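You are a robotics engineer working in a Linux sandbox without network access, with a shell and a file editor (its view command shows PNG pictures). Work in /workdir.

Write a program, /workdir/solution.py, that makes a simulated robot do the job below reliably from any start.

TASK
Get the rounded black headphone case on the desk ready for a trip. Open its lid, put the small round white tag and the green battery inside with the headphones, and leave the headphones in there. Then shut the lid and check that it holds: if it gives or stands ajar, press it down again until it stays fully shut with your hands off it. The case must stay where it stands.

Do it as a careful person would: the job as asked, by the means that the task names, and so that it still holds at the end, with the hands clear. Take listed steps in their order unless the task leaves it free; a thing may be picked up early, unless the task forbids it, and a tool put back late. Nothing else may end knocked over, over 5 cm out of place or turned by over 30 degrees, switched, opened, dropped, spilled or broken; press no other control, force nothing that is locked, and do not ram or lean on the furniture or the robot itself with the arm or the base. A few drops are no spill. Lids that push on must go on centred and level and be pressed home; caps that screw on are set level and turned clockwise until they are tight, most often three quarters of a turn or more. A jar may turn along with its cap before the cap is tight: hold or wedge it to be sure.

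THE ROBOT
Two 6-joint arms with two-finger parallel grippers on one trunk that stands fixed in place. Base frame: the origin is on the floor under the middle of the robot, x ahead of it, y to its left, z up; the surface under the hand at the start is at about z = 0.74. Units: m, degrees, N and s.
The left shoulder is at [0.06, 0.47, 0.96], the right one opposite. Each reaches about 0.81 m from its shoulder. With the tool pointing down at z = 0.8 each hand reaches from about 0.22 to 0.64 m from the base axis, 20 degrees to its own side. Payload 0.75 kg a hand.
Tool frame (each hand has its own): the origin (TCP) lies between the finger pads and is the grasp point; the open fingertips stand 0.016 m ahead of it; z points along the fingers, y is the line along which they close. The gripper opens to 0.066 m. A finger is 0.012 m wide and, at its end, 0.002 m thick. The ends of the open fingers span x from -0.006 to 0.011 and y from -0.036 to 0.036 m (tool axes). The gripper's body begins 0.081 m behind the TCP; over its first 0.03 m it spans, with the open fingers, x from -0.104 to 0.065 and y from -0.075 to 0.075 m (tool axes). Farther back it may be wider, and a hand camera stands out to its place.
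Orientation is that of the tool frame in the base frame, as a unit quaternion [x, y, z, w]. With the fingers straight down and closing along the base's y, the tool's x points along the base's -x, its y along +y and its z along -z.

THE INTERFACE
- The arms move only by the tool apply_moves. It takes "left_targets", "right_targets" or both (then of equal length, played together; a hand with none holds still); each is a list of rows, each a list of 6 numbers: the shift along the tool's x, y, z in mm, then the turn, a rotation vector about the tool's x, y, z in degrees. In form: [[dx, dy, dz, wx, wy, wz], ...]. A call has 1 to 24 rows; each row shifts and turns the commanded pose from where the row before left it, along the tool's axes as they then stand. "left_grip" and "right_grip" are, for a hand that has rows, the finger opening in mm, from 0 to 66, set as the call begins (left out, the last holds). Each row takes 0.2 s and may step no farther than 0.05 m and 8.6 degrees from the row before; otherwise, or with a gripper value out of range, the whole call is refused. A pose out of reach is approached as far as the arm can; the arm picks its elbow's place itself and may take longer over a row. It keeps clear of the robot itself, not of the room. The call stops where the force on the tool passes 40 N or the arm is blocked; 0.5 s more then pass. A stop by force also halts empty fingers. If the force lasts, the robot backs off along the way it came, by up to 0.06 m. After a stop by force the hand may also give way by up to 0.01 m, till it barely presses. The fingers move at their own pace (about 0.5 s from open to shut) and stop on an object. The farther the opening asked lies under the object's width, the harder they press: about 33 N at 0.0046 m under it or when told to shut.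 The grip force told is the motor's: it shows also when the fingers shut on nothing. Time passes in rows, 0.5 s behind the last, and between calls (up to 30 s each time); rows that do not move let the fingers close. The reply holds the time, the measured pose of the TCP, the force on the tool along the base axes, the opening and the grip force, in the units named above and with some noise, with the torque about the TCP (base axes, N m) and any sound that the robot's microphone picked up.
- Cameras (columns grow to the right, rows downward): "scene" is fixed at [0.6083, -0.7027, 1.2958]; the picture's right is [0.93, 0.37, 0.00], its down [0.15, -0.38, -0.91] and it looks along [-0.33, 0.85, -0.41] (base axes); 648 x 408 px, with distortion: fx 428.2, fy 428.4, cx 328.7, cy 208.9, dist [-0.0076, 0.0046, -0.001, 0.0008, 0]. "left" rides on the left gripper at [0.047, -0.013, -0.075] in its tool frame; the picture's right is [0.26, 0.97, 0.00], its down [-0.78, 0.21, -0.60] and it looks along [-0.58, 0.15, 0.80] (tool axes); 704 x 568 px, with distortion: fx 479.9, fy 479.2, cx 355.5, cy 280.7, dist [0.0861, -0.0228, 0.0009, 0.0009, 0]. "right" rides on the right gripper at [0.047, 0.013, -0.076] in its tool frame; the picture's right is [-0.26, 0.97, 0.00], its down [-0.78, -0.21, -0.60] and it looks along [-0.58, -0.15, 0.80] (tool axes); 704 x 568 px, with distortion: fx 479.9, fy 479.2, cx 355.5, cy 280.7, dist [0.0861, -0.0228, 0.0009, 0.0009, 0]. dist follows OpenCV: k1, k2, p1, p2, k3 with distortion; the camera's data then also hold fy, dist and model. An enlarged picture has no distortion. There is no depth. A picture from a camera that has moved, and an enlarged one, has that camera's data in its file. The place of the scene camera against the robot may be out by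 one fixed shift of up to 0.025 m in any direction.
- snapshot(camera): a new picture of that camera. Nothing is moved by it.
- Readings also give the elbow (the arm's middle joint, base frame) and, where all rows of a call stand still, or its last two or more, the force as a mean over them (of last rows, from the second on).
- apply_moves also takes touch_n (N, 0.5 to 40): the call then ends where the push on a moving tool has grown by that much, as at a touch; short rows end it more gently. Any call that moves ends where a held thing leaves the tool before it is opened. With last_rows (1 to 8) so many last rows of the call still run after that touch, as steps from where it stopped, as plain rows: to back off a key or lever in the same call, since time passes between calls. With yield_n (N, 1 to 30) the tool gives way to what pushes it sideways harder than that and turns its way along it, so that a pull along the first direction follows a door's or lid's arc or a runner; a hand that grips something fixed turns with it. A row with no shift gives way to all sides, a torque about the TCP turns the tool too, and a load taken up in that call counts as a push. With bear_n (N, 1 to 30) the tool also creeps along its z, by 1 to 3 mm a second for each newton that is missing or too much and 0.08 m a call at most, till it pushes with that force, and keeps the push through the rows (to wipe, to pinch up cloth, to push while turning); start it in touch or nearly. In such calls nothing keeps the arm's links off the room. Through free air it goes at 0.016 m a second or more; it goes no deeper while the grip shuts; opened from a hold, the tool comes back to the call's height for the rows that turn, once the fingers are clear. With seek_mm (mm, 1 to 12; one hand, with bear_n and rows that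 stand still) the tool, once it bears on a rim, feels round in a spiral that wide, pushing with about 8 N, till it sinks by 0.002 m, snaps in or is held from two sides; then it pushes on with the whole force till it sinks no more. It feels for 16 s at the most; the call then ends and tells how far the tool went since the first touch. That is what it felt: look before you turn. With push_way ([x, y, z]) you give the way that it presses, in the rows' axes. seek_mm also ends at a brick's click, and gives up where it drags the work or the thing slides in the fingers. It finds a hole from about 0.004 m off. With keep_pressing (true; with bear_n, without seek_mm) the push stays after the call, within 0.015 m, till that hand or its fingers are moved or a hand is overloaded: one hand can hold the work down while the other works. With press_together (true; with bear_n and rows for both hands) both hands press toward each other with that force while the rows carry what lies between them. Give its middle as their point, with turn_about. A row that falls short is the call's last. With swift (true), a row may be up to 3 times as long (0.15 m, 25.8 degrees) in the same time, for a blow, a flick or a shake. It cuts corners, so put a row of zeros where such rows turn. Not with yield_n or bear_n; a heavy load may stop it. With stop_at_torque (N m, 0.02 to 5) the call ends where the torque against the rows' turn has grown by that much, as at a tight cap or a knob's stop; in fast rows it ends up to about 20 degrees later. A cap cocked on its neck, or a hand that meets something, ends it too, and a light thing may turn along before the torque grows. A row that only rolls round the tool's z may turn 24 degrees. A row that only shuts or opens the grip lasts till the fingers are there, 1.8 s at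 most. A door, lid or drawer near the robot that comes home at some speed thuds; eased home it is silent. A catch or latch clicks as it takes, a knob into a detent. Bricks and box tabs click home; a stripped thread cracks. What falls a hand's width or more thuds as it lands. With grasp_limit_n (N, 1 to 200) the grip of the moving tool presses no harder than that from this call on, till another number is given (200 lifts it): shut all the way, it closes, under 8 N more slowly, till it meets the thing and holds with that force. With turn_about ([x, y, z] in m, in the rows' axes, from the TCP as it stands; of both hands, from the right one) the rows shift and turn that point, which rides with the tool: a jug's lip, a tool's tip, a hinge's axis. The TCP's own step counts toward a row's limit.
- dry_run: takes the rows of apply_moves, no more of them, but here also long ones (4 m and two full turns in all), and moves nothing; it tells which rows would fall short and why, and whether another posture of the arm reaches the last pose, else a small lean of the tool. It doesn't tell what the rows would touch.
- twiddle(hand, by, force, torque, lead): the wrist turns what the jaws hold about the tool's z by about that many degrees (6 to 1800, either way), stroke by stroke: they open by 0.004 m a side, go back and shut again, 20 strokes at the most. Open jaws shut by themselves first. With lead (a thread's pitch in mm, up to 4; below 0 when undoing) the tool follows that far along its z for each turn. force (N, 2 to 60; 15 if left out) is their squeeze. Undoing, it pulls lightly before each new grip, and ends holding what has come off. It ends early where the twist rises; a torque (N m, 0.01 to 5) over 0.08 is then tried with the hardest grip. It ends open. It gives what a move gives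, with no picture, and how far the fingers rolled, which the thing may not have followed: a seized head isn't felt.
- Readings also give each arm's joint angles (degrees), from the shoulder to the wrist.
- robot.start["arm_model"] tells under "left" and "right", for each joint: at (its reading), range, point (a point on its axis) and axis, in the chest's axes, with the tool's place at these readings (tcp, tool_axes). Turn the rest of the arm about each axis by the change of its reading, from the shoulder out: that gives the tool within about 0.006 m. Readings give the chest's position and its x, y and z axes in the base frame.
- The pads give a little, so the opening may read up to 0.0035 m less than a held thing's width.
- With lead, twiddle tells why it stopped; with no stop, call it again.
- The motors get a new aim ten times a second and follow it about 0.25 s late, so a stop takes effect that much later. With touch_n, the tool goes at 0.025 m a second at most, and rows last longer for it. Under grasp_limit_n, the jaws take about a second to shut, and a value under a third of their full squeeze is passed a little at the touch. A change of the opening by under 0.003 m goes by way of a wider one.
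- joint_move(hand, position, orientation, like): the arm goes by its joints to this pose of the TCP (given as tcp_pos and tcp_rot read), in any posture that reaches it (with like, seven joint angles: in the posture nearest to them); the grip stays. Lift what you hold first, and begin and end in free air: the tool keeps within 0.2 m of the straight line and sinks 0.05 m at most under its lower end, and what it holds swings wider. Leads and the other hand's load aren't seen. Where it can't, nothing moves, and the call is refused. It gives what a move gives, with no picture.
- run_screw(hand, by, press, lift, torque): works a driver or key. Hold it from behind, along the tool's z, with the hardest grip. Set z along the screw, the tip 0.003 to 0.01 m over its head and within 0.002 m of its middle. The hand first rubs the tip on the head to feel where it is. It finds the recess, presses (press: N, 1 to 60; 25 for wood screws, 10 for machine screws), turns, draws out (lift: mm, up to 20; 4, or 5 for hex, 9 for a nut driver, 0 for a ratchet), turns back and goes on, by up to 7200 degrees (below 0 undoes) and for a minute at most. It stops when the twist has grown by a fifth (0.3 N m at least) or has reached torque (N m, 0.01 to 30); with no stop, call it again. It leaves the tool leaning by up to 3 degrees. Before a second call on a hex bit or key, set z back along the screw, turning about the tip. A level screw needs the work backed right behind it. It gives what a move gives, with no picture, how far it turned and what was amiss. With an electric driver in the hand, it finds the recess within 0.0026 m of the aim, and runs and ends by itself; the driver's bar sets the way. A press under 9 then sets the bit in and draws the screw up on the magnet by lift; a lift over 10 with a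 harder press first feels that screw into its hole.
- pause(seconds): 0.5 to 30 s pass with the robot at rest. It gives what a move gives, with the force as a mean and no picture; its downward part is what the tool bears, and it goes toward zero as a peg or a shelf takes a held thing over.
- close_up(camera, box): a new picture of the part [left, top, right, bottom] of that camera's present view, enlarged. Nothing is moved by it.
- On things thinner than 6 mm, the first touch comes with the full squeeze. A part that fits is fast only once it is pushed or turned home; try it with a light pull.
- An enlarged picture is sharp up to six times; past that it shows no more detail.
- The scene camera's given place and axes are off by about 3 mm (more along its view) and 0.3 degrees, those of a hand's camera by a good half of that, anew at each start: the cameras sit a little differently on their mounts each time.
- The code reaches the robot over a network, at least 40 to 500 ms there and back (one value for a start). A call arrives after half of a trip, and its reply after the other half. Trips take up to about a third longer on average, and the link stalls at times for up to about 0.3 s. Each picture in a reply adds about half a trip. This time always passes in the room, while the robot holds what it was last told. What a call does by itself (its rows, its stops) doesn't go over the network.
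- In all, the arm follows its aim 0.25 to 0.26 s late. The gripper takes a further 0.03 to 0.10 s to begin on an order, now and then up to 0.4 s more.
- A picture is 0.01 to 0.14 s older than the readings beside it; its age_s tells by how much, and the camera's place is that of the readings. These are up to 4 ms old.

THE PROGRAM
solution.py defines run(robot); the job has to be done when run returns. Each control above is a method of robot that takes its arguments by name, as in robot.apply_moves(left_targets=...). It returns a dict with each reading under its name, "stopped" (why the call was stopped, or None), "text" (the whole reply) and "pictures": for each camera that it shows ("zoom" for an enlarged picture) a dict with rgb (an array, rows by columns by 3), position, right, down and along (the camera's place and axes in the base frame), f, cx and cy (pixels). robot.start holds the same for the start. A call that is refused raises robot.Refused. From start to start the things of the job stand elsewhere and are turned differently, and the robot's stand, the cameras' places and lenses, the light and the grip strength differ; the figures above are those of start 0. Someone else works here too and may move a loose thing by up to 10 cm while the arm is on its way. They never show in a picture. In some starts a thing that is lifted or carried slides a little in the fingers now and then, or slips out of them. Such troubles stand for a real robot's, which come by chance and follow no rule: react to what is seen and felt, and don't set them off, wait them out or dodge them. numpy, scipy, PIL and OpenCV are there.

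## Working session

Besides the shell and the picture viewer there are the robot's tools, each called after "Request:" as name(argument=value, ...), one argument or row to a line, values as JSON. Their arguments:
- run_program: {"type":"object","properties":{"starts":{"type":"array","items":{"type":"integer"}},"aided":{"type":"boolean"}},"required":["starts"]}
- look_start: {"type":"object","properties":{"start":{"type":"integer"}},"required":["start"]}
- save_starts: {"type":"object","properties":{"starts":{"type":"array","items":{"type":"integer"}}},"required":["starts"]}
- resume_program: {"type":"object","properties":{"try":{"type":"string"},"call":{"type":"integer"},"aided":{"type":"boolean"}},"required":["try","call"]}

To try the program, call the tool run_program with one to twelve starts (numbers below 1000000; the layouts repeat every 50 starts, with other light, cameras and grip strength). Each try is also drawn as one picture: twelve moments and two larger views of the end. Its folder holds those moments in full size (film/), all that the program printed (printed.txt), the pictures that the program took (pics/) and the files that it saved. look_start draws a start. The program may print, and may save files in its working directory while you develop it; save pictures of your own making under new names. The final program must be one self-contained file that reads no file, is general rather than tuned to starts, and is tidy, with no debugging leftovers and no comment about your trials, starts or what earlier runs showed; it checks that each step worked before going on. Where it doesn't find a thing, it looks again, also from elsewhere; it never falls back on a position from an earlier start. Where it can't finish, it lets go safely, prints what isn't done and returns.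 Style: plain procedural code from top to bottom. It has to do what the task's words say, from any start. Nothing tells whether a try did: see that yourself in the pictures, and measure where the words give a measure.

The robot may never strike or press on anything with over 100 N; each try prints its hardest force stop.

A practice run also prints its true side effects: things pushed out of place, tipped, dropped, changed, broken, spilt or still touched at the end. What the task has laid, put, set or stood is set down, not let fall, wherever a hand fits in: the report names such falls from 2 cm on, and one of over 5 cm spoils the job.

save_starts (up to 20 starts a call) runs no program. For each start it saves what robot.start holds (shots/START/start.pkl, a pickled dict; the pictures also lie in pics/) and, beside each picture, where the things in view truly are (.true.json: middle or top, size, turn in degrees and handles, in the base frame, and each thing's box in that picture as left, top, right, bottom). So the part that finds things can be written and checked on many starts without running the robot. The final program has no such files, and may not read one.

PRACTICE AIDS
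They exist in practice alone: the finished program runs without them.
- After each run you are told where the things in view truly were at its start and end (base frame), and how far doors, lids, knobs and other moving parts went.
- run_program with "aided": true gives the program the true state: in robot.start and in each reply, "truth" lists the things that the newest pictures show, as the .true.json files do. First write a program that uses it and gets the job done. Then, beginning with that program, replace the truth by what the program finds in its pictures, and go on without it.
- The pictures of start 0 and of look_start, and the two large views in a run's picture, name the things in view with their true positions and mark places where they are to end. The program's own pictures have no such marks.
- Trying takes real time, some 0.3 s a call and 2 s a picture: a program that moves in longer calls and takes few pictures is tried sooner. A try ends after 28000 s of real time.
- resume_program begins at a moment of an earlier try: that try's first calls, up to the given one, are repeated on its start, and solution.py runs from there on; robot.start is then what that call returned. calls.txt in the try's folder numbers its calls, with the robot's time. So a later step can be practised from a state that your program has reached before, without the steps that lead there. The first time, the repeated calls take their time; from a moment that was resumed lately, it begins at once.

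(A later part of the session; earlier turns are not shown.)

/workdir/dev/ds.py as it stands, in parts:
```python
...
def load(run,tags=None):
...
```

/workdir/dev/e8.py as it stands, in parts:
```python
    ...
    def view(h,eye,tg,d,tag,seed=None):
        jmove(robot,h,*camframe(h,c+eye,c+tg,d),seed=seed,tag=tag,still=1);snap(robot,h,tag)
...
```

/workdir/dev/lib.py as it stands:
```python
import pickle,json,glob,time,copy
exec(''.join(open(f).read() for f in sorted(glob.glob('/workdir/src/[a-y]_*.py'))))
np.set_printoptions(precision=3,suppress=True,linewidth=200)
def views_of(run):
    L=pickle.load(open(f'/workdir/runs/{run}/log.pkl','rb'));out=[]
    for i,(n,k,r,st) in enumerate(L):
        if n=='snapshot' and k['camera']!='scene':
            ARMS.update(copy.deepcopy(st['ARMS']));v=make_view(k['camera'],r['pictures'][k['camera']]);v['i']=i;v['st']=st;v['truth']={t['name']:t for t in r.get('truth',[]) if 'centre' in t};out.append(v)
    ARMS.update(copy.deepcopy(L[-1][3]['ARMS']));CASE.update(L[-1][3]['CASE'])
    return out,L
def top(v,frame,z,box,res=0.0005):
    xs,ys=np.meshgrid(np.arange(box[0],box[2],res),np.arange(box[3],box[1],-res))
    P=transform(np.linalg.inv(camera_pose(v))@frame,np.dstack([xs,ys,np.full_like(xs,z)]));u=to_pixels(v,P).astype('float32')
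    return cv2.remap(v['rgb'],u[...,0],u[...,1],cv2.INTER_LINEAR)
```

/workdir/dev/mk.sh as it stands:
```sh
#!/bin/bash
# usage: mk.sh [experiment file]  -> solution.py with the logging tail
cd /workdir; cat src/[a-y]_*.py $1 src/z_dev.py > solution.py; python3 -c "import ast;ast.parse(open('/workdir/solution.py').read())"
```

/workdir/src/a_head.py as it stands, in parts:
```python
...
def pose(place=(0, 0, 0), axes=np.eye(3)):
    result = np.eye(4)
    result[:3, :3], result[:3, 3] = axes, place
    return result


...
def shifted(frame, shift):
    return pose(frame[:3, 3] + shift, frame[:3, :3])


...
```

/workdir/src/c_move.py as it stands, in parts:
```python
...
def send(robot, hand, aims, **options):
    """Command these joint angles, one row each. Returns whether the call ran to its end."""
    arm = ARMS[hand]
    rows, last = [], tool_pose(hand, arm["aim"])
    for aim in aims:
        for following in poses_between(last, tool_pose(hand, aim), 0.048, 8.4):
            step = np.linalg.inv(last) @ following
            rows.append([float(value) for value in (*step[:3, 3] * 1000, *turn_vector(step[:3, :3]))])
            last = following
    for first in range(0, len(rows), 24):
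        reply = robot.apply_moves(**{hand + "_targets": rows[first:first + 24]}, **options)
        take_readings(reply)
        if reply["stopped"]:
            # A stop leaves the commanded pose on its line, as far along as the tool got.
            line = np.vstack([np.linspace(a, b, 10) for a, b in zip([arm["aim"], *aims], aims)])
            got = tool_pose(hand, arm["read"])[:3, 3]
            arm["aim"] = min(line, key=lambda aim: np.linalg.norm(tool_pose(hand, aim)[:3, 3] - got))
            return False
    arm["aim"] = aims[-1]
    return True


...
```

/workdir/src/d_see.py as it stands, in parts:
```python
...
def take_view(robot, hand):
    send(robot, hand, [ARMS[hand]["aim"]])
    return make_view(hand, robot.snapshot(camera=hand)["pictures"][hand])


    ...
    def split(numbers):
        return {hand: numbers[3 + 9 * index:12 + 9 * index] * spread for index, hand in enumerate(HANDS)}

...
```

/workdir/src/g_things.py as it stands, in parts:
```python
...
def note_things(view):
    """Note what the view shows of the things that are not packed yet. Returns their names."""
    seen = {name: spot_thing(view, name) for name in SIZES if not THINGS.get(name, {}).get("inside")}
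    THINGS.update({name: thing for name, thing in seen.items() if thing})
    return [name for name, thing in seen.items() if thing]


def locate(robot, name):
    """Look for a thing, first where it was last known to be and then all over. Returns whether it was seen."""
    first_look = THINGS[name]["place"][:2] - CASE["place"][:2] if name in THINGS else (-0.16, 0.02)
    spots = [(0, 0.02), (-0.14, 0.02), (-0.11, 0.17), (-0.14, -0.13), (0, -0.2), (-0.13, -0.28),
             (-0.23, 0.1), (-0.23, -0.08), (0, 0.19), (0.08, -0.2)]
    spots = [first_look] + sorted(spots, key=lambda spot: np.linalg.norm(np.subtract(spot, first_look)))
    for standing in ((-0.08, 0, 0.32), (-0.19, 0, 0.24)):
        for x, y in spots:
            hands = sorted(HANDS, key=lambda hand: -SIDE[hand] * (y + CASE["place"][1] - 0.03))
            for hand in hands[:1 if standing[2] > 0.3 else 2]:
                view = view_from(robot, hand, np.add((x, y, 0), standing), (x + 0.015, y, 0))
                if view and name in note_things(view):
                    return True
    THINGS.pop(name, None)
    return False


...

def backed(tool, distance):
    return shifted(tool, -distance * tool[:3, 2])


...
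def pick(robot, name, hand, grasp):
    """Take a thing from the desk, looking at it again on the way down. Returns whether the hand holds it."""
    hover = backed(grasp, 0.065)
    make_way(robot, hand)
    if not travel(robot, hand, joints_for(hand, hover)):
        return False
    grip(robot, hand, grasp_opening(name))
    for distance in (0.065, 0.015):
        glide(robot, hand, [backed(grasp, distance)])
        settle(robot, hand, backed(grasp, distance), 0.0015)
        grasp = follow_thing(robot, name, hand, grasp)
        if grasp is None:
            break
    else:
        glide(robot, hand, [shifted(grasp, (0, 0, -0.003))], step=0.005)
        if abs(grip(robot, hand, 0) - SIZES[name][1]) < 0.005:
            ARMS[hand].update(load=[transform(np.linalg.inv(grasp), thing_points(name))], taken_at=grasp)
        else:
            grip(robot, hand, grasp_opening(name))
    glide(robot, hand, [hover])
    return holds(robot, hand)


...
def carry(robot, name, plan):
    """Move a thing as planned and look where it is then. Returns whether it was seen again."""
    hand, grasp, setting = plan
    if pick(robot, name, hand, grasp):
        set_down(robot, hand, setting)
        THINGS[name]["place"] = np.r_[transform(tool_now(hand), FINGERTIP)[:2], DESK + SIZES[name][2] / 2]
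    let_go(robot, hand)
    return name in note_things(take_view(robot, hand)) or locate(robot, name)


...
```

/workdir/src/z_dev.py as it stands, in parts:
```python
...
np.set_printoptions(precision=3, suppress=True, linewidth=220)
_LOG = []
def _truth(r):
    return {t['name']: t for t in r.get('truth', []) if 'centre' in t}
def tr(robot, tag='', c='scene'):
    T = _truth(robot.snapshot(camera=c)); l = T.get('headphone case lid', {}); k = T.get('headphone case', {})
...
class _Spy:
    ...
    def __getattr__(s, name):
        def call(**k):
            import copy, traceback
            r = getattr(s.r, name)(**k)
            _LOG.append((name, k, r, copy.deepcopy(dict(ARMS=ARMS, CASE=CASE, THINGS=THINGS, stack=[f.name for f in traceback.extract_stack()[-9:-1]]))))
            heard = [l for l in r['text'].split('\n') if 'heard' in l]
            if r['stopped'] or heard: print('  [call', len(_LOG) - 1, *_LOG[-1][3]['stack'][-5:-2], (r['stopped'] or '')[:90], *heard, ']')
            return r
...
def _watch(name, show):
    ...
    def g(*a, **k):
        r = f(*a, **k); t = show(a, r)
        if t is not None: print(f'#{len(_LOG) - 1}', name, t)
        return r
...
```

Request:
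run_program(
  starts=[0],
  aided=true,
)

```text
start 0: the program ran to its end; ended at 390 s after 212 calls; force stops 0; side effects: none; picture: runs/017_start0/film.png
truly, at the start (base frame, m): headphone case lid middle [0.511, -0.03, 0.816], turned to -0.0 degrees (shut 0.0, open 115.0); plastic token middle [0.272, 0.057, 0.742], turned -100.0 degrees; rechargeable battery middle [0.323, -0.023, 0.747], turned -52.0 degrees; headphone case middle [0.51, -0.03, 0.763], turned 0.0 degrees
truly, at the end (base frame, m): headphone case lid middle [0.514, -0.026, 0.816], turned to -0.0 degrees (shut 0.0, open 115.0); laptop lid middle [0.44, 0.405, 0.805], turned to 24.4 degrees (shut 0.0, open 130.0); laptop trackpad middle [0.362, 0.4, 0.751], slid to -0.0 (shut 0.0, open 0.001); drum volume knob middle [0.332, -0.536, 0.804], turned to 180.0 degrees (shut 0.0, open 270.0); left mouse button middle [0.429, -0.452, 0.768], slid to -0.0 (shut 0.0, open 0.001); laptop middle [0.428, 0.404, 0.746], turned 8.0 degrees; computer mouse middle [0.402, -0.466, 0.76], turned -89.0 degrees; drum power switch middle [0.321, -0.569, 0.797], slid to 0.0 (shut 0.0, open 0.016); laptop enter key middle [0.475, 0.287, 0.751], slid to -0.0 (shut 0.0, open 0.001); mouse wheel middle [0.434, -0.465, 0.763], turned to -0.0 degrees (shut 0.0, open 360.0); right mouse button middle [0.43, -0.482, 0.767], slid to -0.0 (shut 0.0, open 0.001); kick tune knob middle [0.379, -0.572, 0.8], turned to 135.0 degrees (shut 0.0, open 270.0); kick decay knob middle [0.378, -0.598, 0.798], turned to 150.0 degrees (shut 0.0, open 270.0); drum voice button middle [0.311, -0.613, 0.791], slid to -0.0 (shut 0.0, open 0.002); drum mute button middle [0.339, -0.614, 0.791], slid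 to -0.0 (shut 0.0, open 0.002); drum delay knob middle [0.501, -0.541, 0.804], turned to 90.0 degrees (shut 0.0, open 270.0)
truly, parts that move: headphone case lid turns from 0 (shut) to 115 (open) degrees: -0 at the start, -0 to 115 on the way, -0 at the end; laptop lid turns from 0 (shut) to 130 (open) degrees: 24.4 at the start, 24.4 to 24.4 on the way, 24.4 at the end; laptop trackpad slides from 0 (shut) to 1 (open) mm: -0 at the start, -0 to -0 on the way, -0 at the end; laptop enter key slides from 0 (shut) to 1 (open) mm: -0 at the start, -0 to -0 on the way, -0 at the end; curved monitor turns from -3 (shut) to 14 (open) degrees: 0 at the start, 0 to 0 on the way, 0 at the end; left mouse button slides from 0 (shut) to 1 (open) mm: -0 at the start, -0 to -0 on the way, -0 at the end; mouse wheel turns from 0 (shut) to 360 (open) degrees: -0 at the start, -0 to -0 on the way, -0 at the end; monitor input button slides from 0 (shut) to 2 (open) mm: -0 at the start, -0 to -0 on the way, -0 at the end
#32 solve_calibration [0.8 0.5 0.3 0.4 0.5 0.6 0.4 1.2 0.6] [510.5 -27.7   0.3]
#32 solve_calibration [0.8 0.4 0.3 0.5 0.5 0.7 0.2 0.3 0.3] [508.2 -25.2   0.6]
#36 locate tag (array([-239,   84]), False)
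#36 plan_carry tag [-239   84] right tilt 0>30 to [17 26]
#36 plan_carry battery [-189    3] right tilt 12>22 to [ 3 28]
#41 look_at_case l [508.7 -25.6   0.8   0. ]
#63 look_at_case l [508.6 -22.8   1.2  26.2]
#75 look_at_case l [509.9 -20.7   0.1 115.3]
#75 plan_carry tag [-241   80] right tilt 0>30 to [17 26]
#86 follow_thing [0.1 0.8]
#94 follow_thing [-1.4  0.4]
#96 grip 0.0253 tip z 1.5
#98 pick True 0.0253
#105 grip 0.0343 tip z 6.0
#113 locate tag (array([14, 26]), np.True_)
#113 carry (array([14, 26]), np.True_)
#113 plan_carry battery [-191   -1] right tilt 12>22 to [ 3 28]
#123 follow_thing [1.2 0.6]
#128 follow_thing [-0.3  0.4]
#130 grip 0.0127 tip z 2.2
  [call 132 carry g pick stopped in row 1 (right hand): the held thing left the tool; the commanded pose is now the ]
#132 pick False 0.0
#139 locate battery (array([-202,   -4]), np.False_)
#139 carry (array([-202,   -4]), np.False_)
#139 plan_carry battery [-202   -4] right tilt 12>22 to [ 3 28]
#149 follow_thing [0.4 0.5]
#157 follow_thing [1.1 0.7]
#159 grip 0.0127 tip z 1.8
#161 pick True 0.0127
#171 grip 0.0218 tip z 9.2
#176 carry (array([ 0, 32]), np.True_)
#180 look_at_case l [509.4 -21.1   0.1 115.3]
  [call 191 shut_lid lower_lid glide  heard: click ]
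#197 look_at_case l [509.4 -22.4  -0.4   0. ]
#207 look_at_case r [510.1 -20.4  -0.    0.1]
The tag and the battery are packed and the lid is shut.
```

```bash
cd /workdir/dev; cat > pl.py <<'E'
import pickle,sys
L=pickle.load(open(f'/workdir/runs/{sys.argv[1]}/log.pkl','rb'))
for i in map(int,sys.argv[2:]):
    n,k,r,st=L[i];print(i,n,st['stack'][-5:],{a:(len(b) if isinstance(b,list) else b) for a,b in k.items()});print('\n'.join(l for l in r['text'].split('\n') if not l.startswith(('chest','left_elb','right_elb','left_wrist','right_wrist'))))
E
python3 pl.py 017_start0 131 132; cat > vw.py <<'E'
exec(open('/workdir/dev/lib.py').read())
import sys
V,L=views_of(sys.argv[1]);idx=list(map(int,sys.argv[2:]));ims=[]
for v in V:
    if v['i'] in idx:
        im=v['rgb'].copy();cv2.putText(im,str(v['i']),(20,40),0,1,(255,255,0),2);ims.append(im)
c=3 if len(ims)!=4 else 2
while len(ims)%c:ims.append(0*im)
M=np.vstack([np.hstack(ims[i:i+c]) for i in range(0,len(ims),c)])
cv2.imwrite('/tmp/m.png',cv2.resize(M,None,fx=.7,fy=.7,interpolation=cv2.INTER_AREA)[...,::-1])
print([v['i'] for v in V])
E
python3 vw.py 017_start0 86 94 109 113 135 139 157 176 207
```

```text
131 apply_moves ['g', 'pick', 'glide', 'drive', 'send'] {'right_targets': 6}
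time_s: 238.9
left_tcp_pos: [0.2596, 0.3111, 1.0632]
left_tcp_rot: [0.036, 0.999, -0.013, 0.008]
left_force: [1.0, -1.6, 0.3]
left_finger_gap: 0.0654
left_gripper_force: 0.0
left_joint angles: [38.1, -20.7, 0.0, 110.5, 0.6, 88.6, 33.9]
right_tcp_pos: [0.3132, -0.0337, 0.8169]
right_tcp_rot: [-0.298, 0.949, 0.027, 0.095]
right_force: [8.5, 13.6, -7.6]
right_finger_gap: 0.0
right_gripper_force: 25.7
right_joint angles: [62.0, 34.1, 0.0, 88.7, -7.3, 47.5, 31.5]
right joints allow a turn about the tool's z of: [140.0, -200.0]
132 apply_moves ['carry', 'g', 'pick', 'holds', 'send'] {'right_targets': 2}
time_s: 239.8
left_tcp_pos: [0.2596, 0.3111, 1.0632]
left_tcp_rot: [0.036, 0.999, -0.013, 0.008]
left_force: [0.9, -1.1, 0.1]
left_mean force: [1.25, -1.1, -0.32]
left_finger_gap: 0.0654
left_gripper_force: 0.1
left_joint angles: [38.1, -20.7, 0.0, 110.5, 0.6, 88.6, 33.9]
right_tcp_pos: [0.3129, -0.0338, 0.817]
right_tcp_rot: [-0.298, 0.949, 0.028, 0.094]
right_force: [-1.2, -0.4, 1.0]
right_mean force: [8.11, 12.48, -7.37]
right_finger_gap: 0.0
right_gripper_force: 26.1
right_joint angles: [62.0, 34.0, 0.0, 88.8, -7.2, 47.5, 31.5]
right joints allow a turn about the tool's z of: [140.0, -200.0]
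stopped in row 1 (right hand): the held thing left the tool; the commanded pose is now the measured one
[4, 7, 10, 13, 16, 20, 23, 26, 29, 32, 36, 41, 63, 75, 86, 94, 110, 113, 123, 128, 136, 139, 149, 157, 176, 180, 197, 207]
```

View /workdir/runs/017_start0/film.png

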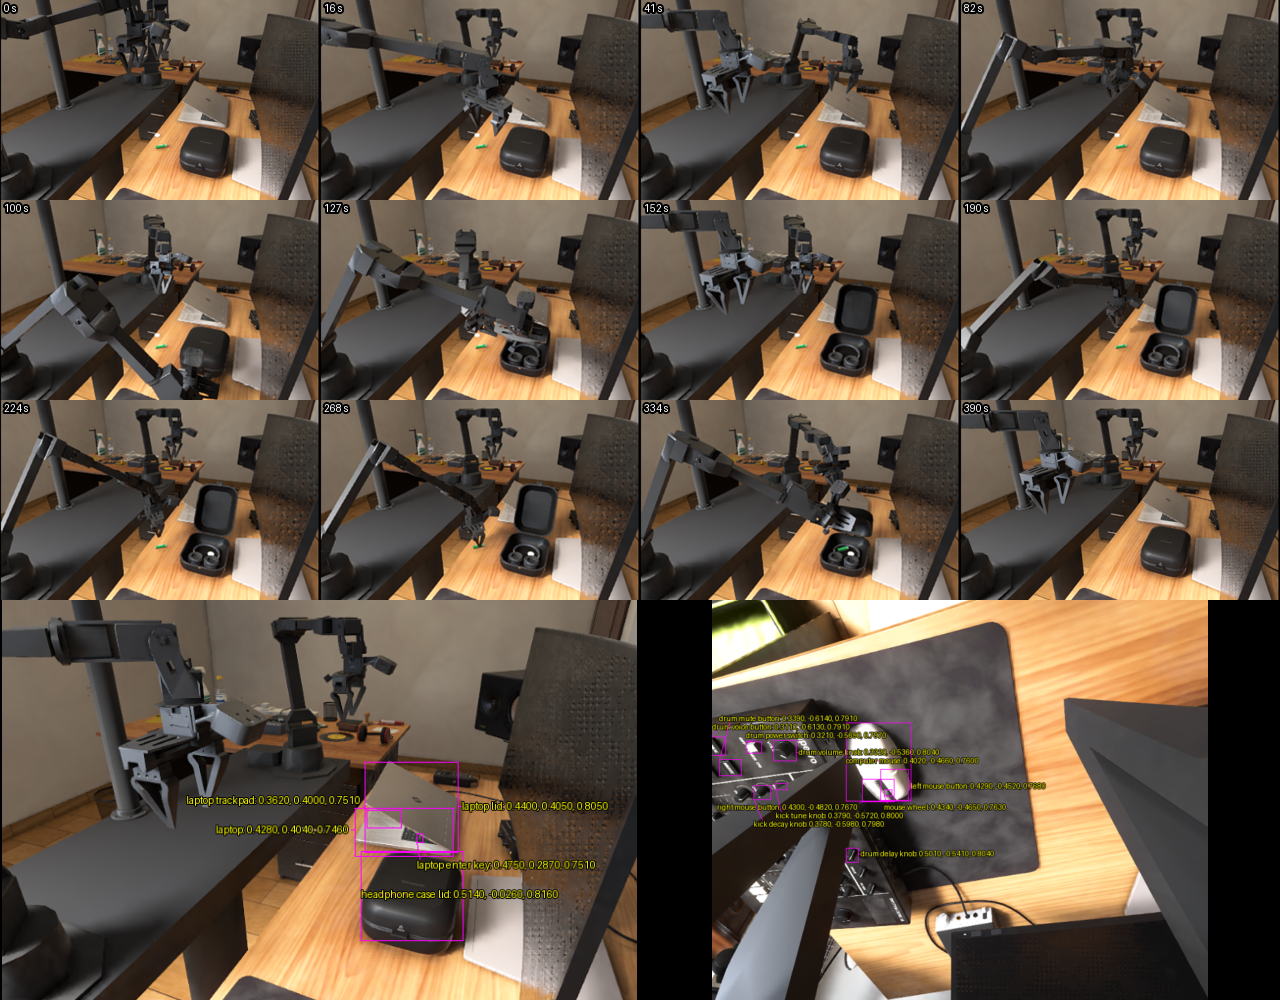

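```bash
cd /workdir; grep -rhoE "stopped in row [0-9]+[^]']*" runs/*/printed.txt runs/*/calls.txt | sed -E 's/row [0-9]+/row N/' | sort | uniq -c; cd dev; python3 vw.py 017_start0 86 94 110 113 136 139 157 176 207 >/dev/null
```

```text
      2 stopped in row N (right hand): the force on the tool changed by as much as was asked; the commanded pose now lies on the row
      1 stopped in row N (right hand): the held thing left the tool; the commanded pose is now the 
```

View /tmp/m.png

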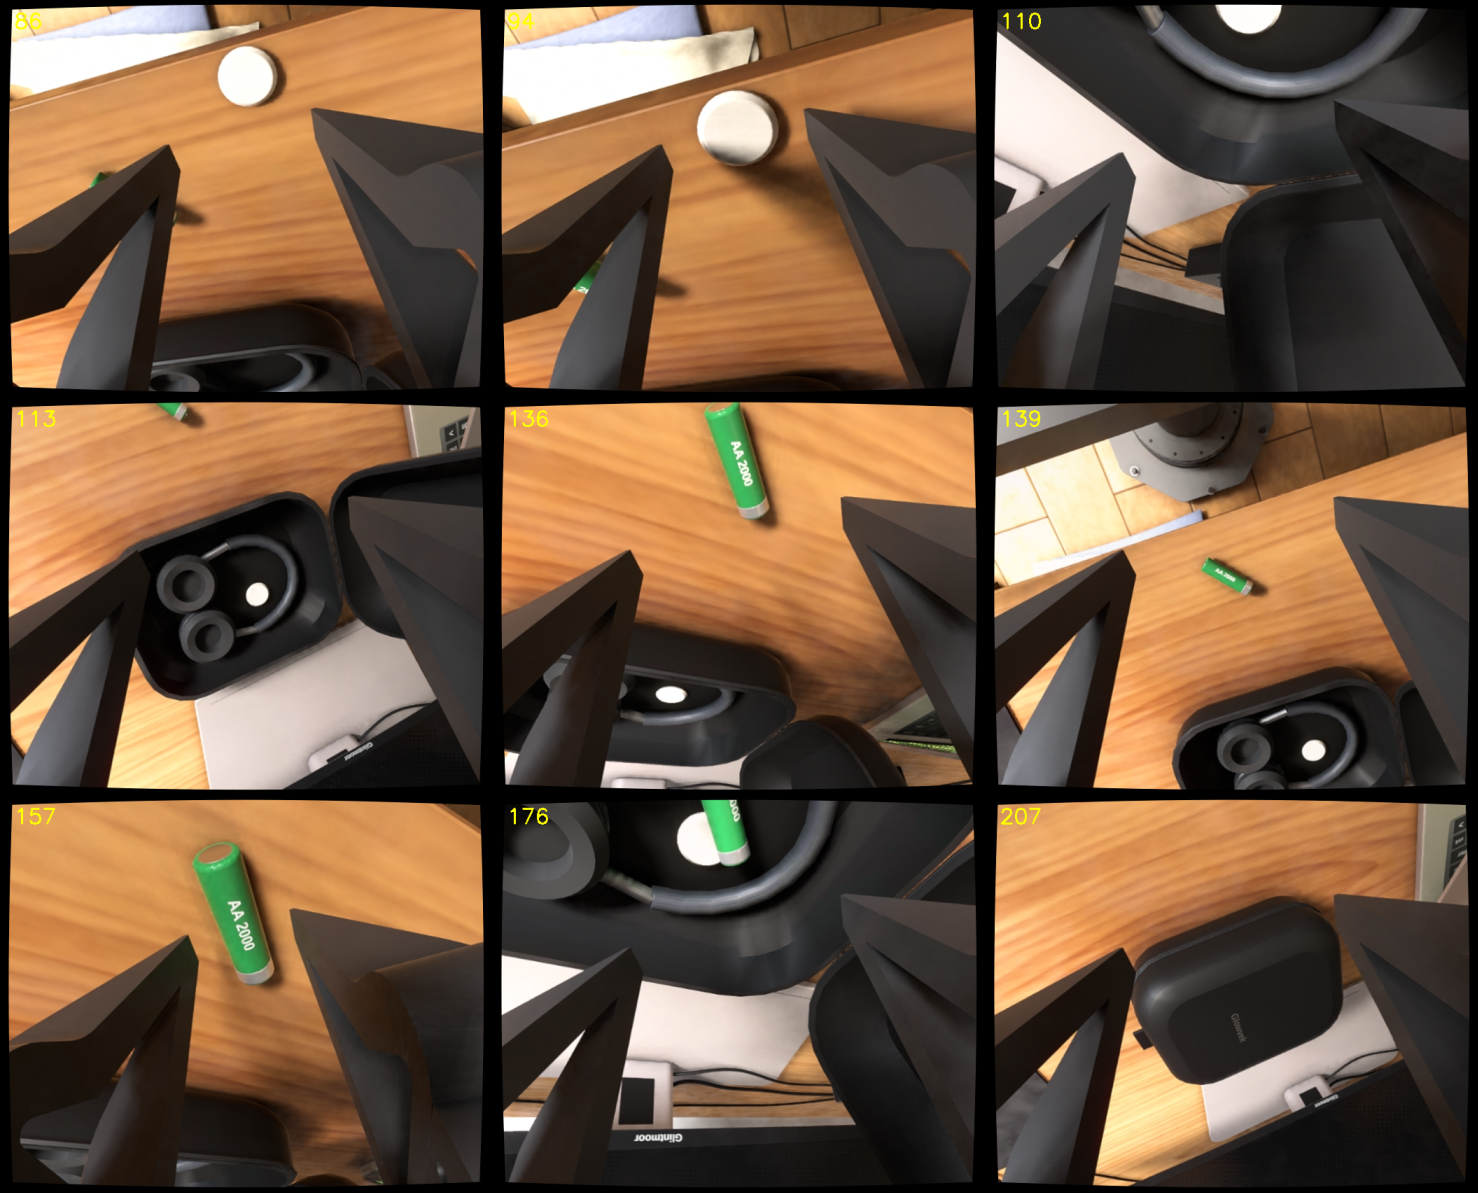

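```bash
cd /workdir; python3 - <<'E'
p='src/g_things.py';s=open(p).read()
s=s.replace('''def backed(tool, distance):
    return shifted(tool, -distance * tool[:3, 2])''','''def backed(tool, distance):
    """The pose so far short of a grasp, a little to the camera's side to keep the thing in view."""
    return tool @ pose((0.2 * distance, 0, -distance))''')
s=s.replace('''    return name in note_things(take_view(robot, hand)) or locate(robot, name)''','''    return locate(robot, name)''')
s=s.replace("shifted(grasp, (0, 0, -0.003))","shifted(grasp, (0, 0, -0.004))")
open(p,'w').write(s)
p='src/c_move.py';s=open(p).read()
old=s[s.index("            # A stop leaves"):s.index("            return False\n    arm[\"aim\"] = aims[-1]")]
s=s.replace(old,'''            arm["aim"] = arm["read"]
''')
open(p,'w').write(s)
p='src/z_dev.py';s=open(p).read()
s=s.replace("_LOG = []\n","""_LOG = []
_out = open('trace.txt', 'w')
def _say(*a): print(*a, file=_out, flush=True)
""")
s=s.replace("print('  [call'","_say('  [call'").replace("print(f'#{len(_LOG) - 1}'","_say(f'#{len(_LOG) - 1}'").replace("[:90]","[:170]")
open(p,'w').write(s)
E
dev/mk.sh
```

```text
(no output)
```

Request:
run_program(
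  starts=[1,3,4,8,14,17],
  aided=true,
)

```text
start 1: the program ran to its end; ended at 377 s after 209 calls; force stops 0; side effects: none; picture: runs/018_start1/film.png
truly, at the start (base frame, m): headphone case lid middle [0.511, -0.03, 0.816], turned to -0.0 degrees (shut 0.0, open 115.0); plastic token middle [0.396, 0.161, 0.742], turned -102.0 degrees; rechargeable battery middle [0.308, -0.145, 0.747], turned 26.0 degrees; headphone case middle [0.51, -0.03, 0.763], turned 0.0 degrees; curved monitor middle [0.715, 0.03, 1.043], turned to 0.0 degrees (shut -3.0, open 14.0)
truly, at the end (base frame, m): headphone case lid middle [0.513, -0.025, 0.816], turned to -0.0 degrees (shut 0.0, open 115.0); laptop lid middle [0.44, 0.405, 0.805], turned to 24.4 degrees (shut 0.0, open 130.0); laptop trackpad middle [0.362, 0.4, 0.751], slid to -0.0 (shut 0.0, open 0.001); drum volume knob middle [0.332, -0.536, 0.804], turned to 180.0 degrees (shut 0.0, open 270.0); laptop middle [0.428, 0.404, 0.746], turned 8.0 degrees; drum swing knob middle [0.387, -0.533, 0.804], turned to 90.0 degrees (shut 0.0, open 270.0); left mouse button middle [0.429, -0.452, 0.768], slid to -0.0 (shut 0.0, open 0.001); laptop enter key middle [0.475, 0.287, 0.751], slid to -0.0 (shut 0.0, open 0.001); computer mouse middle [0.402, -0.466, 0.76], turned -89.0 degrees; drum power switch middle [0.321, -0.569, 0.797], slid to 0.0 (shut 0.0, open 0.016); mouse wheel middle [0.434, -0.465, 0.763], turned to -0.0 degrees (shut 0.0, open 360.0); drum accent knob middle [0.425, -0.536, 0.804], turned to 90.0 degrees (shut 0.0, open 270.0); right mouse button middle [0.43, -0.482, 0.767], slid to -0.0 (shut 0.0, open 0.001); kick tune knob middle [0.379, -0.572, 0.8], turned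 to 135.0 degrees (shut 0.0, open 270.0); snare tune knob middle [0.408, -0.574, 0.8], turned to 135.0 degrees (shut 0.0, open 270.0); drum reverb knob middle [0.463, -0.538, 0.804], turned to 90.0 degrees (shut 0.0, open 270.0)
truly, parts that move: headphone case lid turns from 0 (shut) to 115 (open) degrees: -0 at the start, -0 to 115 on the way, -0 at the end; curved monitor turns from -3 (shut) to 14 (open) degrees: 0 at the start, 0 to 0 on the way, 0 at the end; laptop lid turns from 0 (shut) to 130 (open) degrees: 24.4 at the start, 24.4 to 24.4 on the way, 24.4 at the end; laptop trackpad slides from 0 (shut) to 1 (open) mm: -0 at the start, -0 to -0 on the way, -0 at the end; laptop enter key slides from 0 (shut) to 1 (open) mm: -0 at the start, -0 to -0 on the way, -0 at the end; left mouse button slides from 0 (shut) to 1 (open) mm: -0 at the start, -0 to -0 on the way, -0 at the end; laptop power key slides from 0 (shut) to 1 (open) mm: -0 at the start, -0 to -0 on the way, -0 at the end; right mouse button slides from 0 (shut) to 1 (open) mm: -0 at the start, -0 to -0 on the way, -0 at the end
The tag and the battery are packed and the lid is shut.

start 3: the program ran to its end; ended at 340 s after 195 calls; force stops 0; side effects: none; picture: runs/018_start3/film.png
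truly, at the start (base frame, m): headphone case lid middle [0.511, 0.02, 0.816], turned to -0.0 degrees (shut 0.0, open 115.0); plastic token middle [0.447, 0.228, 0.742], turned -140.0 degrees; rechargeable battery middle [0.289, -0.082, 0.747], turned -47.0 degrees; curved monitor middle [0.715, 0.08, 1.043], turned to 0.0 degrees (shut -3.0, open 14.0); laptop enter key middle [0.475, 0.337, 0.751], slid to -0.0 (shut 0.0, open 0.001); laptop lid middle [0.44, 0.455, 0.805], turned to 24.4 degrees (shut 0.0, open 130.0); headphone case middle [0.51, 0.02, 0.763], turned 0.0 degrees
truly, at the end (base frame, m): headphone case lid middle [0.514, 0.021, 0.816], turned to -0.0 degrees (shut 0.0, open 115.0); drum volume knob middle [0.332, -0.486, 0.804], turned to 180.0 degrees (shut 0.0, open 270.0); drum power switch middle [0.321, -0.519, 0.797], slid to 0.0 (shut 0.0, open 0.016); laptop lid middle [0.44, 0.455, 0.805], turned to 24.4 degrees (shut 0.0, open 130.0); left mouse button middle [0.429, -0.402, 0.768], slid to -0.0 (shut 0.0, open 0.001); drum accent knob middle [0.425, -0.486, 0.804], turned to 90.0 degrees (shut 0.0, open 270.0); computer mouse middle [0.402, -0.416, 0.76], turned -89.0 degrees; laptop trackpad middle [0.362, 0.45, 0.751], slid to -0.0 (shut 0.0, open 0.001); kick tune knob middle [0.379, -0.522, 0.8], turned to 135.0 degrees (shut 0.0, open 270.0); mouse wheel middle [0.434, -0.415, 0.763], turned to -0.0 degrees (shut 0.0, open 360.0); right mouse button middle [0.43, -0.432, 0.767], slid to -0.0 (shut 0.0, open 0.001); drum reverb knob middle [0.463, -0.488, 0.804], turned to 90.0 degrees (shut 0.0, open 270.0); kick decay knob middle [0.378, -0.548, 0.798], turned to 150.0 degrees (shut 0.0, open 270.0); drum voice button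 middle [0.311, -0.563, 0.791], slid to -0.0 (shut 0.0, open 0.002); laptop enter key middle [0.475, 0.337, 0.751], slid to -0.0 (shut 0.0, open 0.001); drum mute button middle [0.339, -0.564, 0.791], slid to -0.0 (shut 0.0, open 0.002)
truly, parts that move: headphone case lid turns from 0 (shut) to 115 (open) degrees: -0 at the start, -0 to 115 on the way, -0 at the end; curved monitor turns from -3 (shut) to 14 (open) degrees: 0 at the start, 0 to 0 on the way, 0 at the end; laptop enter key slides from 0 (shut) to 1 (open) mm: -0 at the start, -0 to -0 on the way, -0 at the end; laptop lid turns from 0 (shut) to 130 (open) degrees: 24.4 at the start, 24.4 to 24.4 on the way, 24.4 at the end; laptop trackpad slides from 0 (shut) to 1 (open) mm: -0 at the start, -0 to -0 on the way, -0 at the end; laptop space bar slides from 0 (shut) to 1 (open) mm: -0 at the start, -0 to -0 on the way, -0 at the end; laptop power key slides from 0 (shut) to 1 (open) mm: -0 at the start, -0 to -0 on the way, -0 at the end; interface line knob turns from 0 (shut) to 270 (open) degrees: 100 at the start, 100 to 100 on the way, 100 at the end
The tag and the battery are packed and the lid is shut.

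start 4: the program ran to its end; ended at 365 s after 211 calls; force stops 1, the hardest at 40 N; side effects: none; picture: runs/018_start4/film.png
truly, at the start (base frame, m): headphone case lid middle [0.561, 0.019, 0.816], turned to -0.0 degrees (shut 0.0, open 115.0); plastic token middle [0.413, 0.111, 0.742], turned -132.0 degrees; rechargeable battery middle [0.475, -0.175, 0.747], turned 39.0 degrees
truly, at the end (base frame, m): headphone case lid middle [0.563, 0.027, 0.816], turned to -0.0 degrees (shut 0.0, open 115.0); drum power switch middle [0.371, -0.519, 0.797], slid to 0.0 (shut 0.0, open 0.016); drum swing knob middle [0.437, -0.483, 0.804], turned to 90.0 degrees (shut 0.0, open 270.0); laptop trackpad middle [0.412, 0.45, 0.751], slid to -0.0 (shut 0.0, open 0.001); laptop lid middle [0.49, 0.455, 0.805], turned to 24.4 degrees (shut 0.0, open 130.0); computer mouse middle [0.452, -0.416, 0.76], turned -89.0 degrees; left mouse button middle [0.479, -0.402, 0.768], slid to -0.0 (shut 0.0, open 0.001); drum accent knob middle [0.475, -0.486, 0.804], turned to 90.0 degrees (shut 0.0, open 270.0); drum voice button middle [0.361, -0.563, 0.791], slid to -0.0 (shut 0.0, open 0.002); mouse wheel middle [0.484, -0.416, 0.763], turned to -0.0 degrees (shut 0.0, open 360.0); right mouse button middle [0.48, -0.432, 0.767], slid to -0.0 (shut 0.0, open 0.001); laptop middle [0.478, 0.454, 0.746], turned 8.0 degrees; drum reverb knob middle [0.513, -0.488, 0.804], turned to 90.0 degrees (shut 0.0, open 270.0); drum load button middle [0.359, -0.591, 0.788], slid to -0.0 (shut 0.0, open 0.002); clap tune knob middle [0.486, -0.526, 0.8], turned to 135.0 degrees (shut 0.0, open 270.0); drum fill button middle [0.387, -0.592, 0.788], slid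 to -0.0 (shut 0.0, open 0.002)
truly, parts that move: headphone case lid turns from 0 (shut) to 115 (open) degrees: -0 at the start, -0 to 115 on the way, -0 at the end; laptop trackpad slides from 0 (shut) to 1 (open) mm: -0 at the start, -0 to -0 on the way, -0 at the end; laptop lid turns from 0 (shut) to 130 (open) degrees: 24.4 at the start, 24.4 to 24.4 on the way, 24.4 at the end; laptop enter key slides from 0 (shut) to 1 (open) mm: -0 at the start, -0 to -0 on the way, -0 at the end; curved monitor turns from -3 (shut) to 14 (open) degrees: 0 at the start, 0 to 0 on the way, 0 at the end; laptop space bar slides from 0 (shut) to 1 (open) mm: -0 at the start, -0 to -0 on the way, -0 at the end; left mouse button slides from 0 (shut) to 1 (open) mm: -0 at the start, -0 to -0 on the way, -0 at the end; right mouse button slides from 0 (shut) to 1 (open) mm: -0 at the start, -0 to -0 on the way, -0 at the end
The tag and the battery are packed and the lid is shut.

start 8: the program ran to its end; ended at 302 s after 161 calls; force stops 0; side effects: none; picture: runs/018_start8/film.png
truly, at the start (base frame, m): headphone case lid middle [0.561, -0.08, 0.816], turned to -0.0 degrees (shut 0.0, open 115.0); plastic token middle [0.331, 0.053, 0.742], turned 22.0 degrees; rechargeable battery middle [0.343, -0.148, 0.747], turned 89.0 degrees
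truly, at the end (base frame, m): headphone case lid middle [0.565, -0.077, 0.816], turned to -0.0 degrees (shut 0.0, open 115.0); laptop lid middle [0.49, 0.355, 0.805], turned to 24.4 degrees (shut 0.0, open 130.0); laptop trackpad middle [0.412, 0.35, 0.751], slid to -0.0 (shut 0.0, open 0.001); laptop middle [0.478, 0.354, 0.746], turned 8.0 degrees; drum volume knob middle [0.382, -0.586, 0.804], turned to 180.0 degrees (shut 0.0, open 270.0); left mouse button middle [0.479, -0.502, 0.768], slid to -0.0 (shut 0.0, open 0.001); computer mouse middle [0.452, -0.516, 0.76], turned -89.0 degrees; laptop enter key middle [0.525, 0.237, 0.751], slid to -0.0 (shut 0.0, open 0.001); drum power switch middle [0.371, -0.619, 0.797], slid to 0.0 (shut 0.0, open 0.016); mouse wheel middle [0.484, -0.515, 0.763], turned to -0.0 degrees (shut 0.0, open 360.0); right mouse button middle [0.48, -0.532, 0.767], slid to -0.0 (shut 0.0, open 0.001)
truly, parts that move: headphone case lid turns from 0 (shut) to 115 (open) degrees: -0 at the start, -0 to 115 on the way, -0 at the end; laptop trackpad slides from 0 (shut) to 1 (open) mm: -0 at the start, -0 to -0 on the way, -0 at the end; laptop lid turns from 0 (shut) to 130 (open) degrees: 24.4 at the start, 24.4 to 24.4 on the way, 24.4 at the end; laptop enter key slides from 0 (shut) to 1 (open) mm: -0 at the start, -0 to -0 on the way, -0 at the end; curved monitor turns from -3 (shut) to 14 (open) degrees: 0 at the start, 0 to 0 on the way, 0 at the end; monitor input button slides from 0 (shut) to 2 (open) mm: -0 at the start, -0 to -0 on the way, -0 at the end; laptop space bar slides from 0 (shut) to 1 (open) mm: -0 at the start, -0 to -0 on the way, -0 at the end; left mouse button slides from 0 (shut) to 1 (open) mm: -0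 at the start, -0 to -0 on the way, -0 at the end
The tag and the battery are packed and the lid is shut.

start 14: the program ran to its end; ended at 355 s after 197 calls; force stops 0; side effects: none; picture: runs/018_start14/film.png
truly, at the start (base frame, m): headphone case lid middle [0.511, 0.02, 0.816], turned to -0.0 degrees (shut 0.0, open 115.0); plastic token middle [0.447, 0.173, 0.742], turned 108.0 degrees; rechargeable battery middle [0.31, 0.071, 0.747], turned -93.0 degrees; curved monitor middle [0.715, 0.08, 1.043], turned to 0.0 degrees (shut -3.0, open 14.0); laptop lid middle [0.44, 0.455, 0.805], turned to 24.4 degrees (shut 0.0, open 130.0); headphone case middle [0.51, 0.02, 0.763], turned 0.0 degrees
truly, at the end (base frame, m): headphone case lid middle [0.516, 0.019, 0.816], turned to -0.0 degrees (shut 0.0, open 115.0); drum volume knob middle [0.332, -0.486, 0.804], turned to 180.0 degrees (shut 0.0, open 270.0); drum swing knob middle [0.387, -0.483, 0.804], turned to 90.0 degrees (shut 0.0, open 270.0); laptop lid middle [0.44, 0.455, 0.805], turned to 24.4 degrees (shut 0.0, open 130.0); drum power switch middle [0.321, -0.519, 0.797], slid to 0.0 (shut 0.0, open 0.016); left mouse button middle [0.429, -0.402, 0.768], slid to -0.0 (shut 0.0, open 0.001); computer mouse middle [0.402, -0.416, 0.76], turned -89.0 degrees; drum accent knob middle [0.425, -0.486, 0.804], turned to 90.0 degrees (shut 0.0, open 270.0); mouse wheel middle [0.434, -0.415, 0.763], turned to -0.0 degrees (shut 0.0, open 360.0); right mouse button middle [0.43, -0.432, 0.767], slid to -0.0 (shut 0.0, open 0.001); drum voice button middle [0.311, -0.563, 0.791], slid to -0.0 (shut 0.0, open 0.002); kick decay knob middle [0.378, -0.548, 0.798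], turned to 150.0 degrees (shut 0.0, open 270.0); drum reverb knob middle [0.463, -0.488, 0.804], turned to 90.0 degrees (shut 0.0, open 270.0); drum mute button middle [0.339, -0.564, 0.791], slid to -0.0 (shut 0.0, open 0.002); laptop middle [0.428, 0.454, 0.746], turned 8.0 degrees; kick pan knob middle [0.376, -0.573, 0.796], turned to 135.0 degrees (shut 0.0, open 270.0)
truly, parts that move: headphone case lid turns from 0 (shut) to 115 (open) degrees: -0 at the start, -0 to 115 on the way, -0 at the end; curved monitor turns from -3 (shut) to 14 (open) degrees: 0 at the start, 0 to 0 on the way, 0 at the end; laptop lid turns from 0 (shut) to 130 (open) degrees: 24.4 at the start, 24.4 to 24.4 on the way, 24.4 at the end; laptop trackpad slides from 0 (shut) to 1 (open) mm: -0 at the start, -0 to -0 on the way, -0 at the end; left mouse button slides from 0 (shut) to 1 (open) mm: -0 at the start, -0 to -0 on the way, -0 at the end; laptop enter key slides from 0 (shut) to 1 (open) mm: -0 at the start, -0 to -0 on the way, -0 at the end; laptop power key slides from 0 (shut) to 1 (open) mm: -0 at the start, -0 to -0 on the way, -0 at the end; drum swing knob turns from 0 (shut) to 270 (open) degrees: 90 at the start, 90 to 90 on the way, 90 at the end
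The tag and the battery are packed and the lid is shut.

start 17: the program ran to its end; ended at 135 s after 82 calls; force stops 0; side effects: none; picture: runs/018_start17/film.png
truly, at the start (base frame, m): headphone case lid middle [0.561, -0.081, 0.816], turned to -0.0 degrees (shut 0.0, open 115.0); plastic token middle [0.44, 0.124, 0.742], turned -88.0 degrees; rechargeable battery middle [0.358, -0.097, 0.747], turned 172.0 degrees; headphone case middle [0.56, -0.08, 0.763], turned 0.0 degrees
truly, at the end (base frame, m): headphone case lid middle [0.561, -0.081, 0.816], turned to -0.0 degrees (shut 0.0, open 115.0); plastic token middle [0.44, 0.124, 0.742], turned -88.0 degrees; rechargeable battery middle [0.358, -0.097, 0.747], turned 172.0 degrees; laptop lid middle [0.49, 0.355, 0.805], turned to 24.4 degrees (shut 0.0, open 130.0); laptop trackpad middle [0.412, 0.35, 0.751], slid to -0.0 (shut 0.0, open 0.001); laptop space bar middle [0.48, 0.354, 0.751], slid to -0.0 (shut 0.0, open 0.001); laptop middle [0.478, 0.354, 0.746], turned 8.0 degrees; drum volume knob middle [0.381, -0.586, 0.804], turned to 180.0 degrees (shut 0.0, open 270.0); laptop enter key middle [0.525, 0.237, 0.751], slid to -0.0 (shut 0.0, open 0.001); left mouse button middle [0.479, -0.502, 0.768], slid to -0.0 (shut 0.0, open 0.001); computer mouse middle [0.452, -0.516, 0.76], turned -89.0 degrees; drum power switch middle [0.371, -0.619, 0.797], slid to 0.0 (shut 0.0, open 0.016); mouse wheel middle [0.484, -0.516, 0.763], turned to -0.0 degrees (shut 0.0, open 360.0); right mouse button middle [0.479, -0.532, 0.767], slid to -0.0 (shut 0.0, open 0.001); drum accent knob middle [0.475, -0.586, 0.804], turned to 90.0 degrees (shut 0.0, open 270.0)
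truly, parts that move: headphone case lid turns from 0 (shut) to 115 (open) degrees: -0 at the start, -0 to -0 on the way, -0 at the end; laptop lid turns from 0 (shut) to 130 (open) degrees: 24.4 at the start, 24.4 to 24.4 on the way, 24.4 at the end; laptop trackpad slides from 0 (shut) to 1 (open) mm: -0 at the start, -0 to -0 on the way, -0 at the end; laptop space bar slides from 0 (shut) to 1 (open) mm: -0 at the start, -0 to -0 on the way, -0 at the end; laptop enter key slides from 0 (shut) to 1 (open) mm: -0 at the start, -0 to -0 on the way, -0 at the end; curved monitor turns from -3 (shut) to 14 (open) degrees: 0 at the start, 0 to 0 on the way, 0 at the end; left mouse button slides from 0 (shut) to 1 (open) mm: -0 at the start, -0 to -0 on the way, -0 at the end; interface line knob turns from 0 (shut) to 270 (open) degrees: 100 at the start, 100 to 100 on the way, 100 at the end
Stopped: the right arm cannot reach where it has to go
Not done: open the lid, pack the tag, pack the battery, shut the lid
```

```bash
cd /workdir/runs; for s in 1 3 4 8 14 17; do echo "== $s"; grep -v "solve_cal\|look_at_case" 018_start$s/trace.txt | sed 's/array//g;s/np\.//g;s/  */ /g;s/follow_thing/f/' | tr '\n' ';'; echo; grep solve_cal 018_start$s/trace.txt | tail -1; done
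```

```text
== 1
#32 plan_carry tag None;#32 plan_carry tag [-114 191] left tilt 12>12 to [-201 -12];#40 f [ 0.2 -2.8];#48 f None;#50 pick False 0.0451;#55 locate tag (([-89, 134]), False);#55 carry (([-89, 134]), False);#55 plan_carry tag None;#55 plan_carry tag [-89 134] left tilt 12>12 to [-159 -12];#60 f [1.4 0. ];#64 f [ 0. -0.6];#66 grip 0.0253 tip z 0.4;#68 pick True 0.0253;#74 grip 0.0343 tip z 1.1;#81 locate tag (([-161, -6]), False);#81 carry (([-161, -6]), False);#81 plan_carry tag [-161 -6] right tilt 0>20 to [10 38];#81 plan_carry battery [-198 -122] right tilt 0>20 to [ 2 27];#111 plan_carry tag [-163 -11] right tilt 0>30 to [17 26];#118 f [0.8 0. ];#126 f [0.8 0.3];#128 grip 0.0255 tip z 0.9;#130 pick True 0.0255;#135 grip 0.0353 tip z 5.9;#141 locate tag (([13, 25]), True_);#141 carry (([13, 25]), True_);#141 plan_carry battery [-200 -126] right tilt 0>20 to [ 2 27];#149 f [-0.2 2.7];#154 f [-0.2 1.4];#156 grip 0.0127 tip z 0.8;#158 pick True 0.0127;#168 grip 0.0218 tip z 6.6;#174 locate battery (([-7, 21]), True_);#174 carry (([-7, 21]), True_); [call 189 shut_lid lower_lid glide heard: click ];
#32 solve_calibration [0.3 0.4 0.3 0.4 0.4 0.4 0.5 0.3 0.4 0.3] [504.6 -30.5   0.2]
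== 3
#32 plan_carry tag None;#32 plan_carry tag [-64 208] left tilt 12>12 to [-159 -62];#37 f [2.4 0.7];#40 f [-0. 0.3];#42 grip 0.0252 tip z 0.4;#44 pick True 0.0252;#50 grip 0.0345 tip z 0.7;#57 locate tag (([-157, -61]), False);#57 carry (([-157, -61]), False);#57 plan_carry tag [-157 -61] left tilt 12>12 to [ 2 23];#57 plan_carry battery [-229 -108] left tilt 12>12 to [ 3 24];#95 plan_carry tag [-159 -61] left tilt 12>12 to [ 2 23];#103 f [-1.3 -0.7];#106 f [0.2 0.5];#108 grip 0.0256 tip z 0.3;#110 pick True 0.0256;#118 grip 0.0354 tip z 5.2;#124 locate tag (([-4, 27]), True_);#124 carry (([-4, 27]), True_);#124 plan_carry battery [-231 -108] left tilt 12>21 to [ 4 24];#134 f [5.1 6.1];#142 f [ 0.8 -0.1];#144 grip 0.0128 tip z 0.3;#146 pick True 0.0128;#153 grip 0.0219 tip z 14.1;#160 locate battery (([ 4, 20]), True_);#160 carry (([ 4, 20]), True_); [call 174 shut_lid lower_lid glide heard: click ];
#32 solve_calibration [0.6 0.5 0.3 0.3 0.3 0.5 0.6 0.4 0.2 0.3] [506.7  17.3  -0. ]
== 4
#32 plan_carry tag [-146 92] left tilt 12>28 to [15 13];#32 plan_carry battery None;#32 plan_carry battery [ -83 -203] right tilt 0>0 to [-200 -59];#38 f [1.9 4. ];#46 f [ 0.4 -0. ]; [call 48 g pick g stopped in row 1 (right hand): the force on the tool passed its limit at 40 N (the readings are from after the stop); the commanded pose is now the measured one ];#48 grip 0.0202 tip z 2.6;#49 grip 0.0317 tip z 2.6;#51 pick False 0.0317;#56 locate battery (([ -84, -198]), False);#56 carry (([ -84, -198]), False);#56 plan_carry battery None;#56 plan_carry battery [ -84 -198] right tilt 0>0 to [-200 -59];#62 f [ 0.8 -1.9];#67 f [ 1.4 -0.4];#69 grip 0.0129 tip z 2.1;#71 pick True 0.0129;#76 grip 0.0216 tip z 2.1;#82 locate battery (([-201, -61]), False);#82 carry (([-201, -61]), False);#82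 plan_carry battery [-201 -61] left tilt 15>24 to [ 3 23];#116 plan_carry tag [-146 86] left tilt 12>28 to [16 13];#123 f [-1.8 0.6];#127 f [-0.1 -0. ];#129 grip 0.0255 tip z -0.9;#131 pick True 0.0255;#141 grip 0.035 tip z 2.9;#147 locate tag (([12, 11]), True_);#147 carry (([12, 11]), True_);#147 plan_carry battery [-201 -66] left tilt 24>31 to [ 7 25];#158 f [-1.6 0.6];#162 f [0.4 0.6];#164 grip 0.0132 tip z -1.7;#166 pick True 0.0132;#171 grip 0.0219 tip z 10.0;#177 locate battery (([-2, 27]), True_);#177 carry (([-2, 27]), True_); [call 191 shut_lid lower_lid glide heard: click ];
#32 solve_calibration [0.4 0.4 0.5 0.8 0.5 0.6 0.4 0.4 0.2] [561.7  13.1  -0.3]
== 8
#40 locate tag (([-229, 132]), False);#40 plan_carry tag [-229 132] right tilt 12>29 to [10 39];#40 plan_carry battery [-214 -70] right tilt 12>22 to [ 3 28];#68 plan_carry tag [-232 129] right tilt 12>22 to [ 3 26];#75 f [0.8 1.2];#80 f [0.2 0.2];#82 grip 0.0254 tip z 0.3;#84 pick True 0.0254;#92 grip 0.0345 tip z 4.7;#98 locate tag (([-3, 24]), True_);#98 carry (([-3, 24]), True_);#98 plan_carry battery [-216 -73] right tilt 12>22 to [ 4 28];#103 f [4.6 0.9];#110 f [ 0.6 -0.6];#112 grip 0.0129 tip z 0.6;#114 pick True 0.0129;#120 grip 0.022 tip z 15.5;#126 locate battery (([ 3, 28]), True_);#126 carry (([ 3, 28]), True_); [call 141 shut_lid lower_lid glide heard: click ];
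#33 solve_calibration [0.7 0.3 0.2 0.3 0.4 0.6 0.5 0.2 0.3] [563.4 -75.6   0.4]
== 14
#32 plan_carry tag None;#32 plan_carry tag [-63 152] left tilt 12>12 to [-159 -62];#43 f [0.3 0.5];#51 f [-1. 0.2];#53 grip 0.0256 tip z 0.9;#55 pick True 0.0256;#65 grip 0.0348 tip z -0.5;#72 locate tag (([-158, -60]), False);#72 carry (([-158, -60]), False);#72 plan_carry tag [-158 -60] left tilt 12>12 to [ 1 23];#72 plan_carry battery [-207 51] left tilt 12>12 to [ 2 23];#109 plan_carry tag [-160 -58] left tilt 12>12 to [ 2 23];#116 f [-1.7 1.8];#119 f [-0.1 0.5];#121 grip 0.0255 tip z -0.9;#123 pick True 0.0255;#131 grip 0.0355 tip z 3.7;#137 locate tag (([-2, 27]), True_);#137 carry (([-2, 27]), True_);#137 plan_carry battery [-209 53] left tilt 12>12 to [ 3 23];#142 f [ 5.4 -0.9];#147 f [-0. 0.1];#149 grip 0.0129 tip z 0.1;#151 pick True 0.0129;#156 grip 0.0218 tip z 8.7;#162 locate battery (([-3, 26]), True_);#162 carry (([-3, 26]), True_); [call 176 shut_lid lower_lid glide heard: click ];
#32 solve_calibration [0.4 0.5 0.3 0.4 0.3 0.2 0.2 0.3 0.3] [509.9  17.9   0.2]
== 17
#32 plan_carry tag None;#32 plan_carry tag [-117 205] right tilt 48>48 to [-160 -113];#43 f [1.7 5.2];#51 f None;#53 pick False 0.0453;#59 locate tag (([-121, 205]), False);#59 carry (([-121, 205]), False);#59 plan_carry tag None;#59 plan_carry tag [-121 205] right tilt 36>36 to [-160 -113];#70 f [4.4 3.5];#77 f [0.5 1.4];
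#32 solve_calibration [0.3 0.4 0.5 0.3 0.3 0.4 0.5 0.5 0.2] [554.7 -83.8  -0.7]
```

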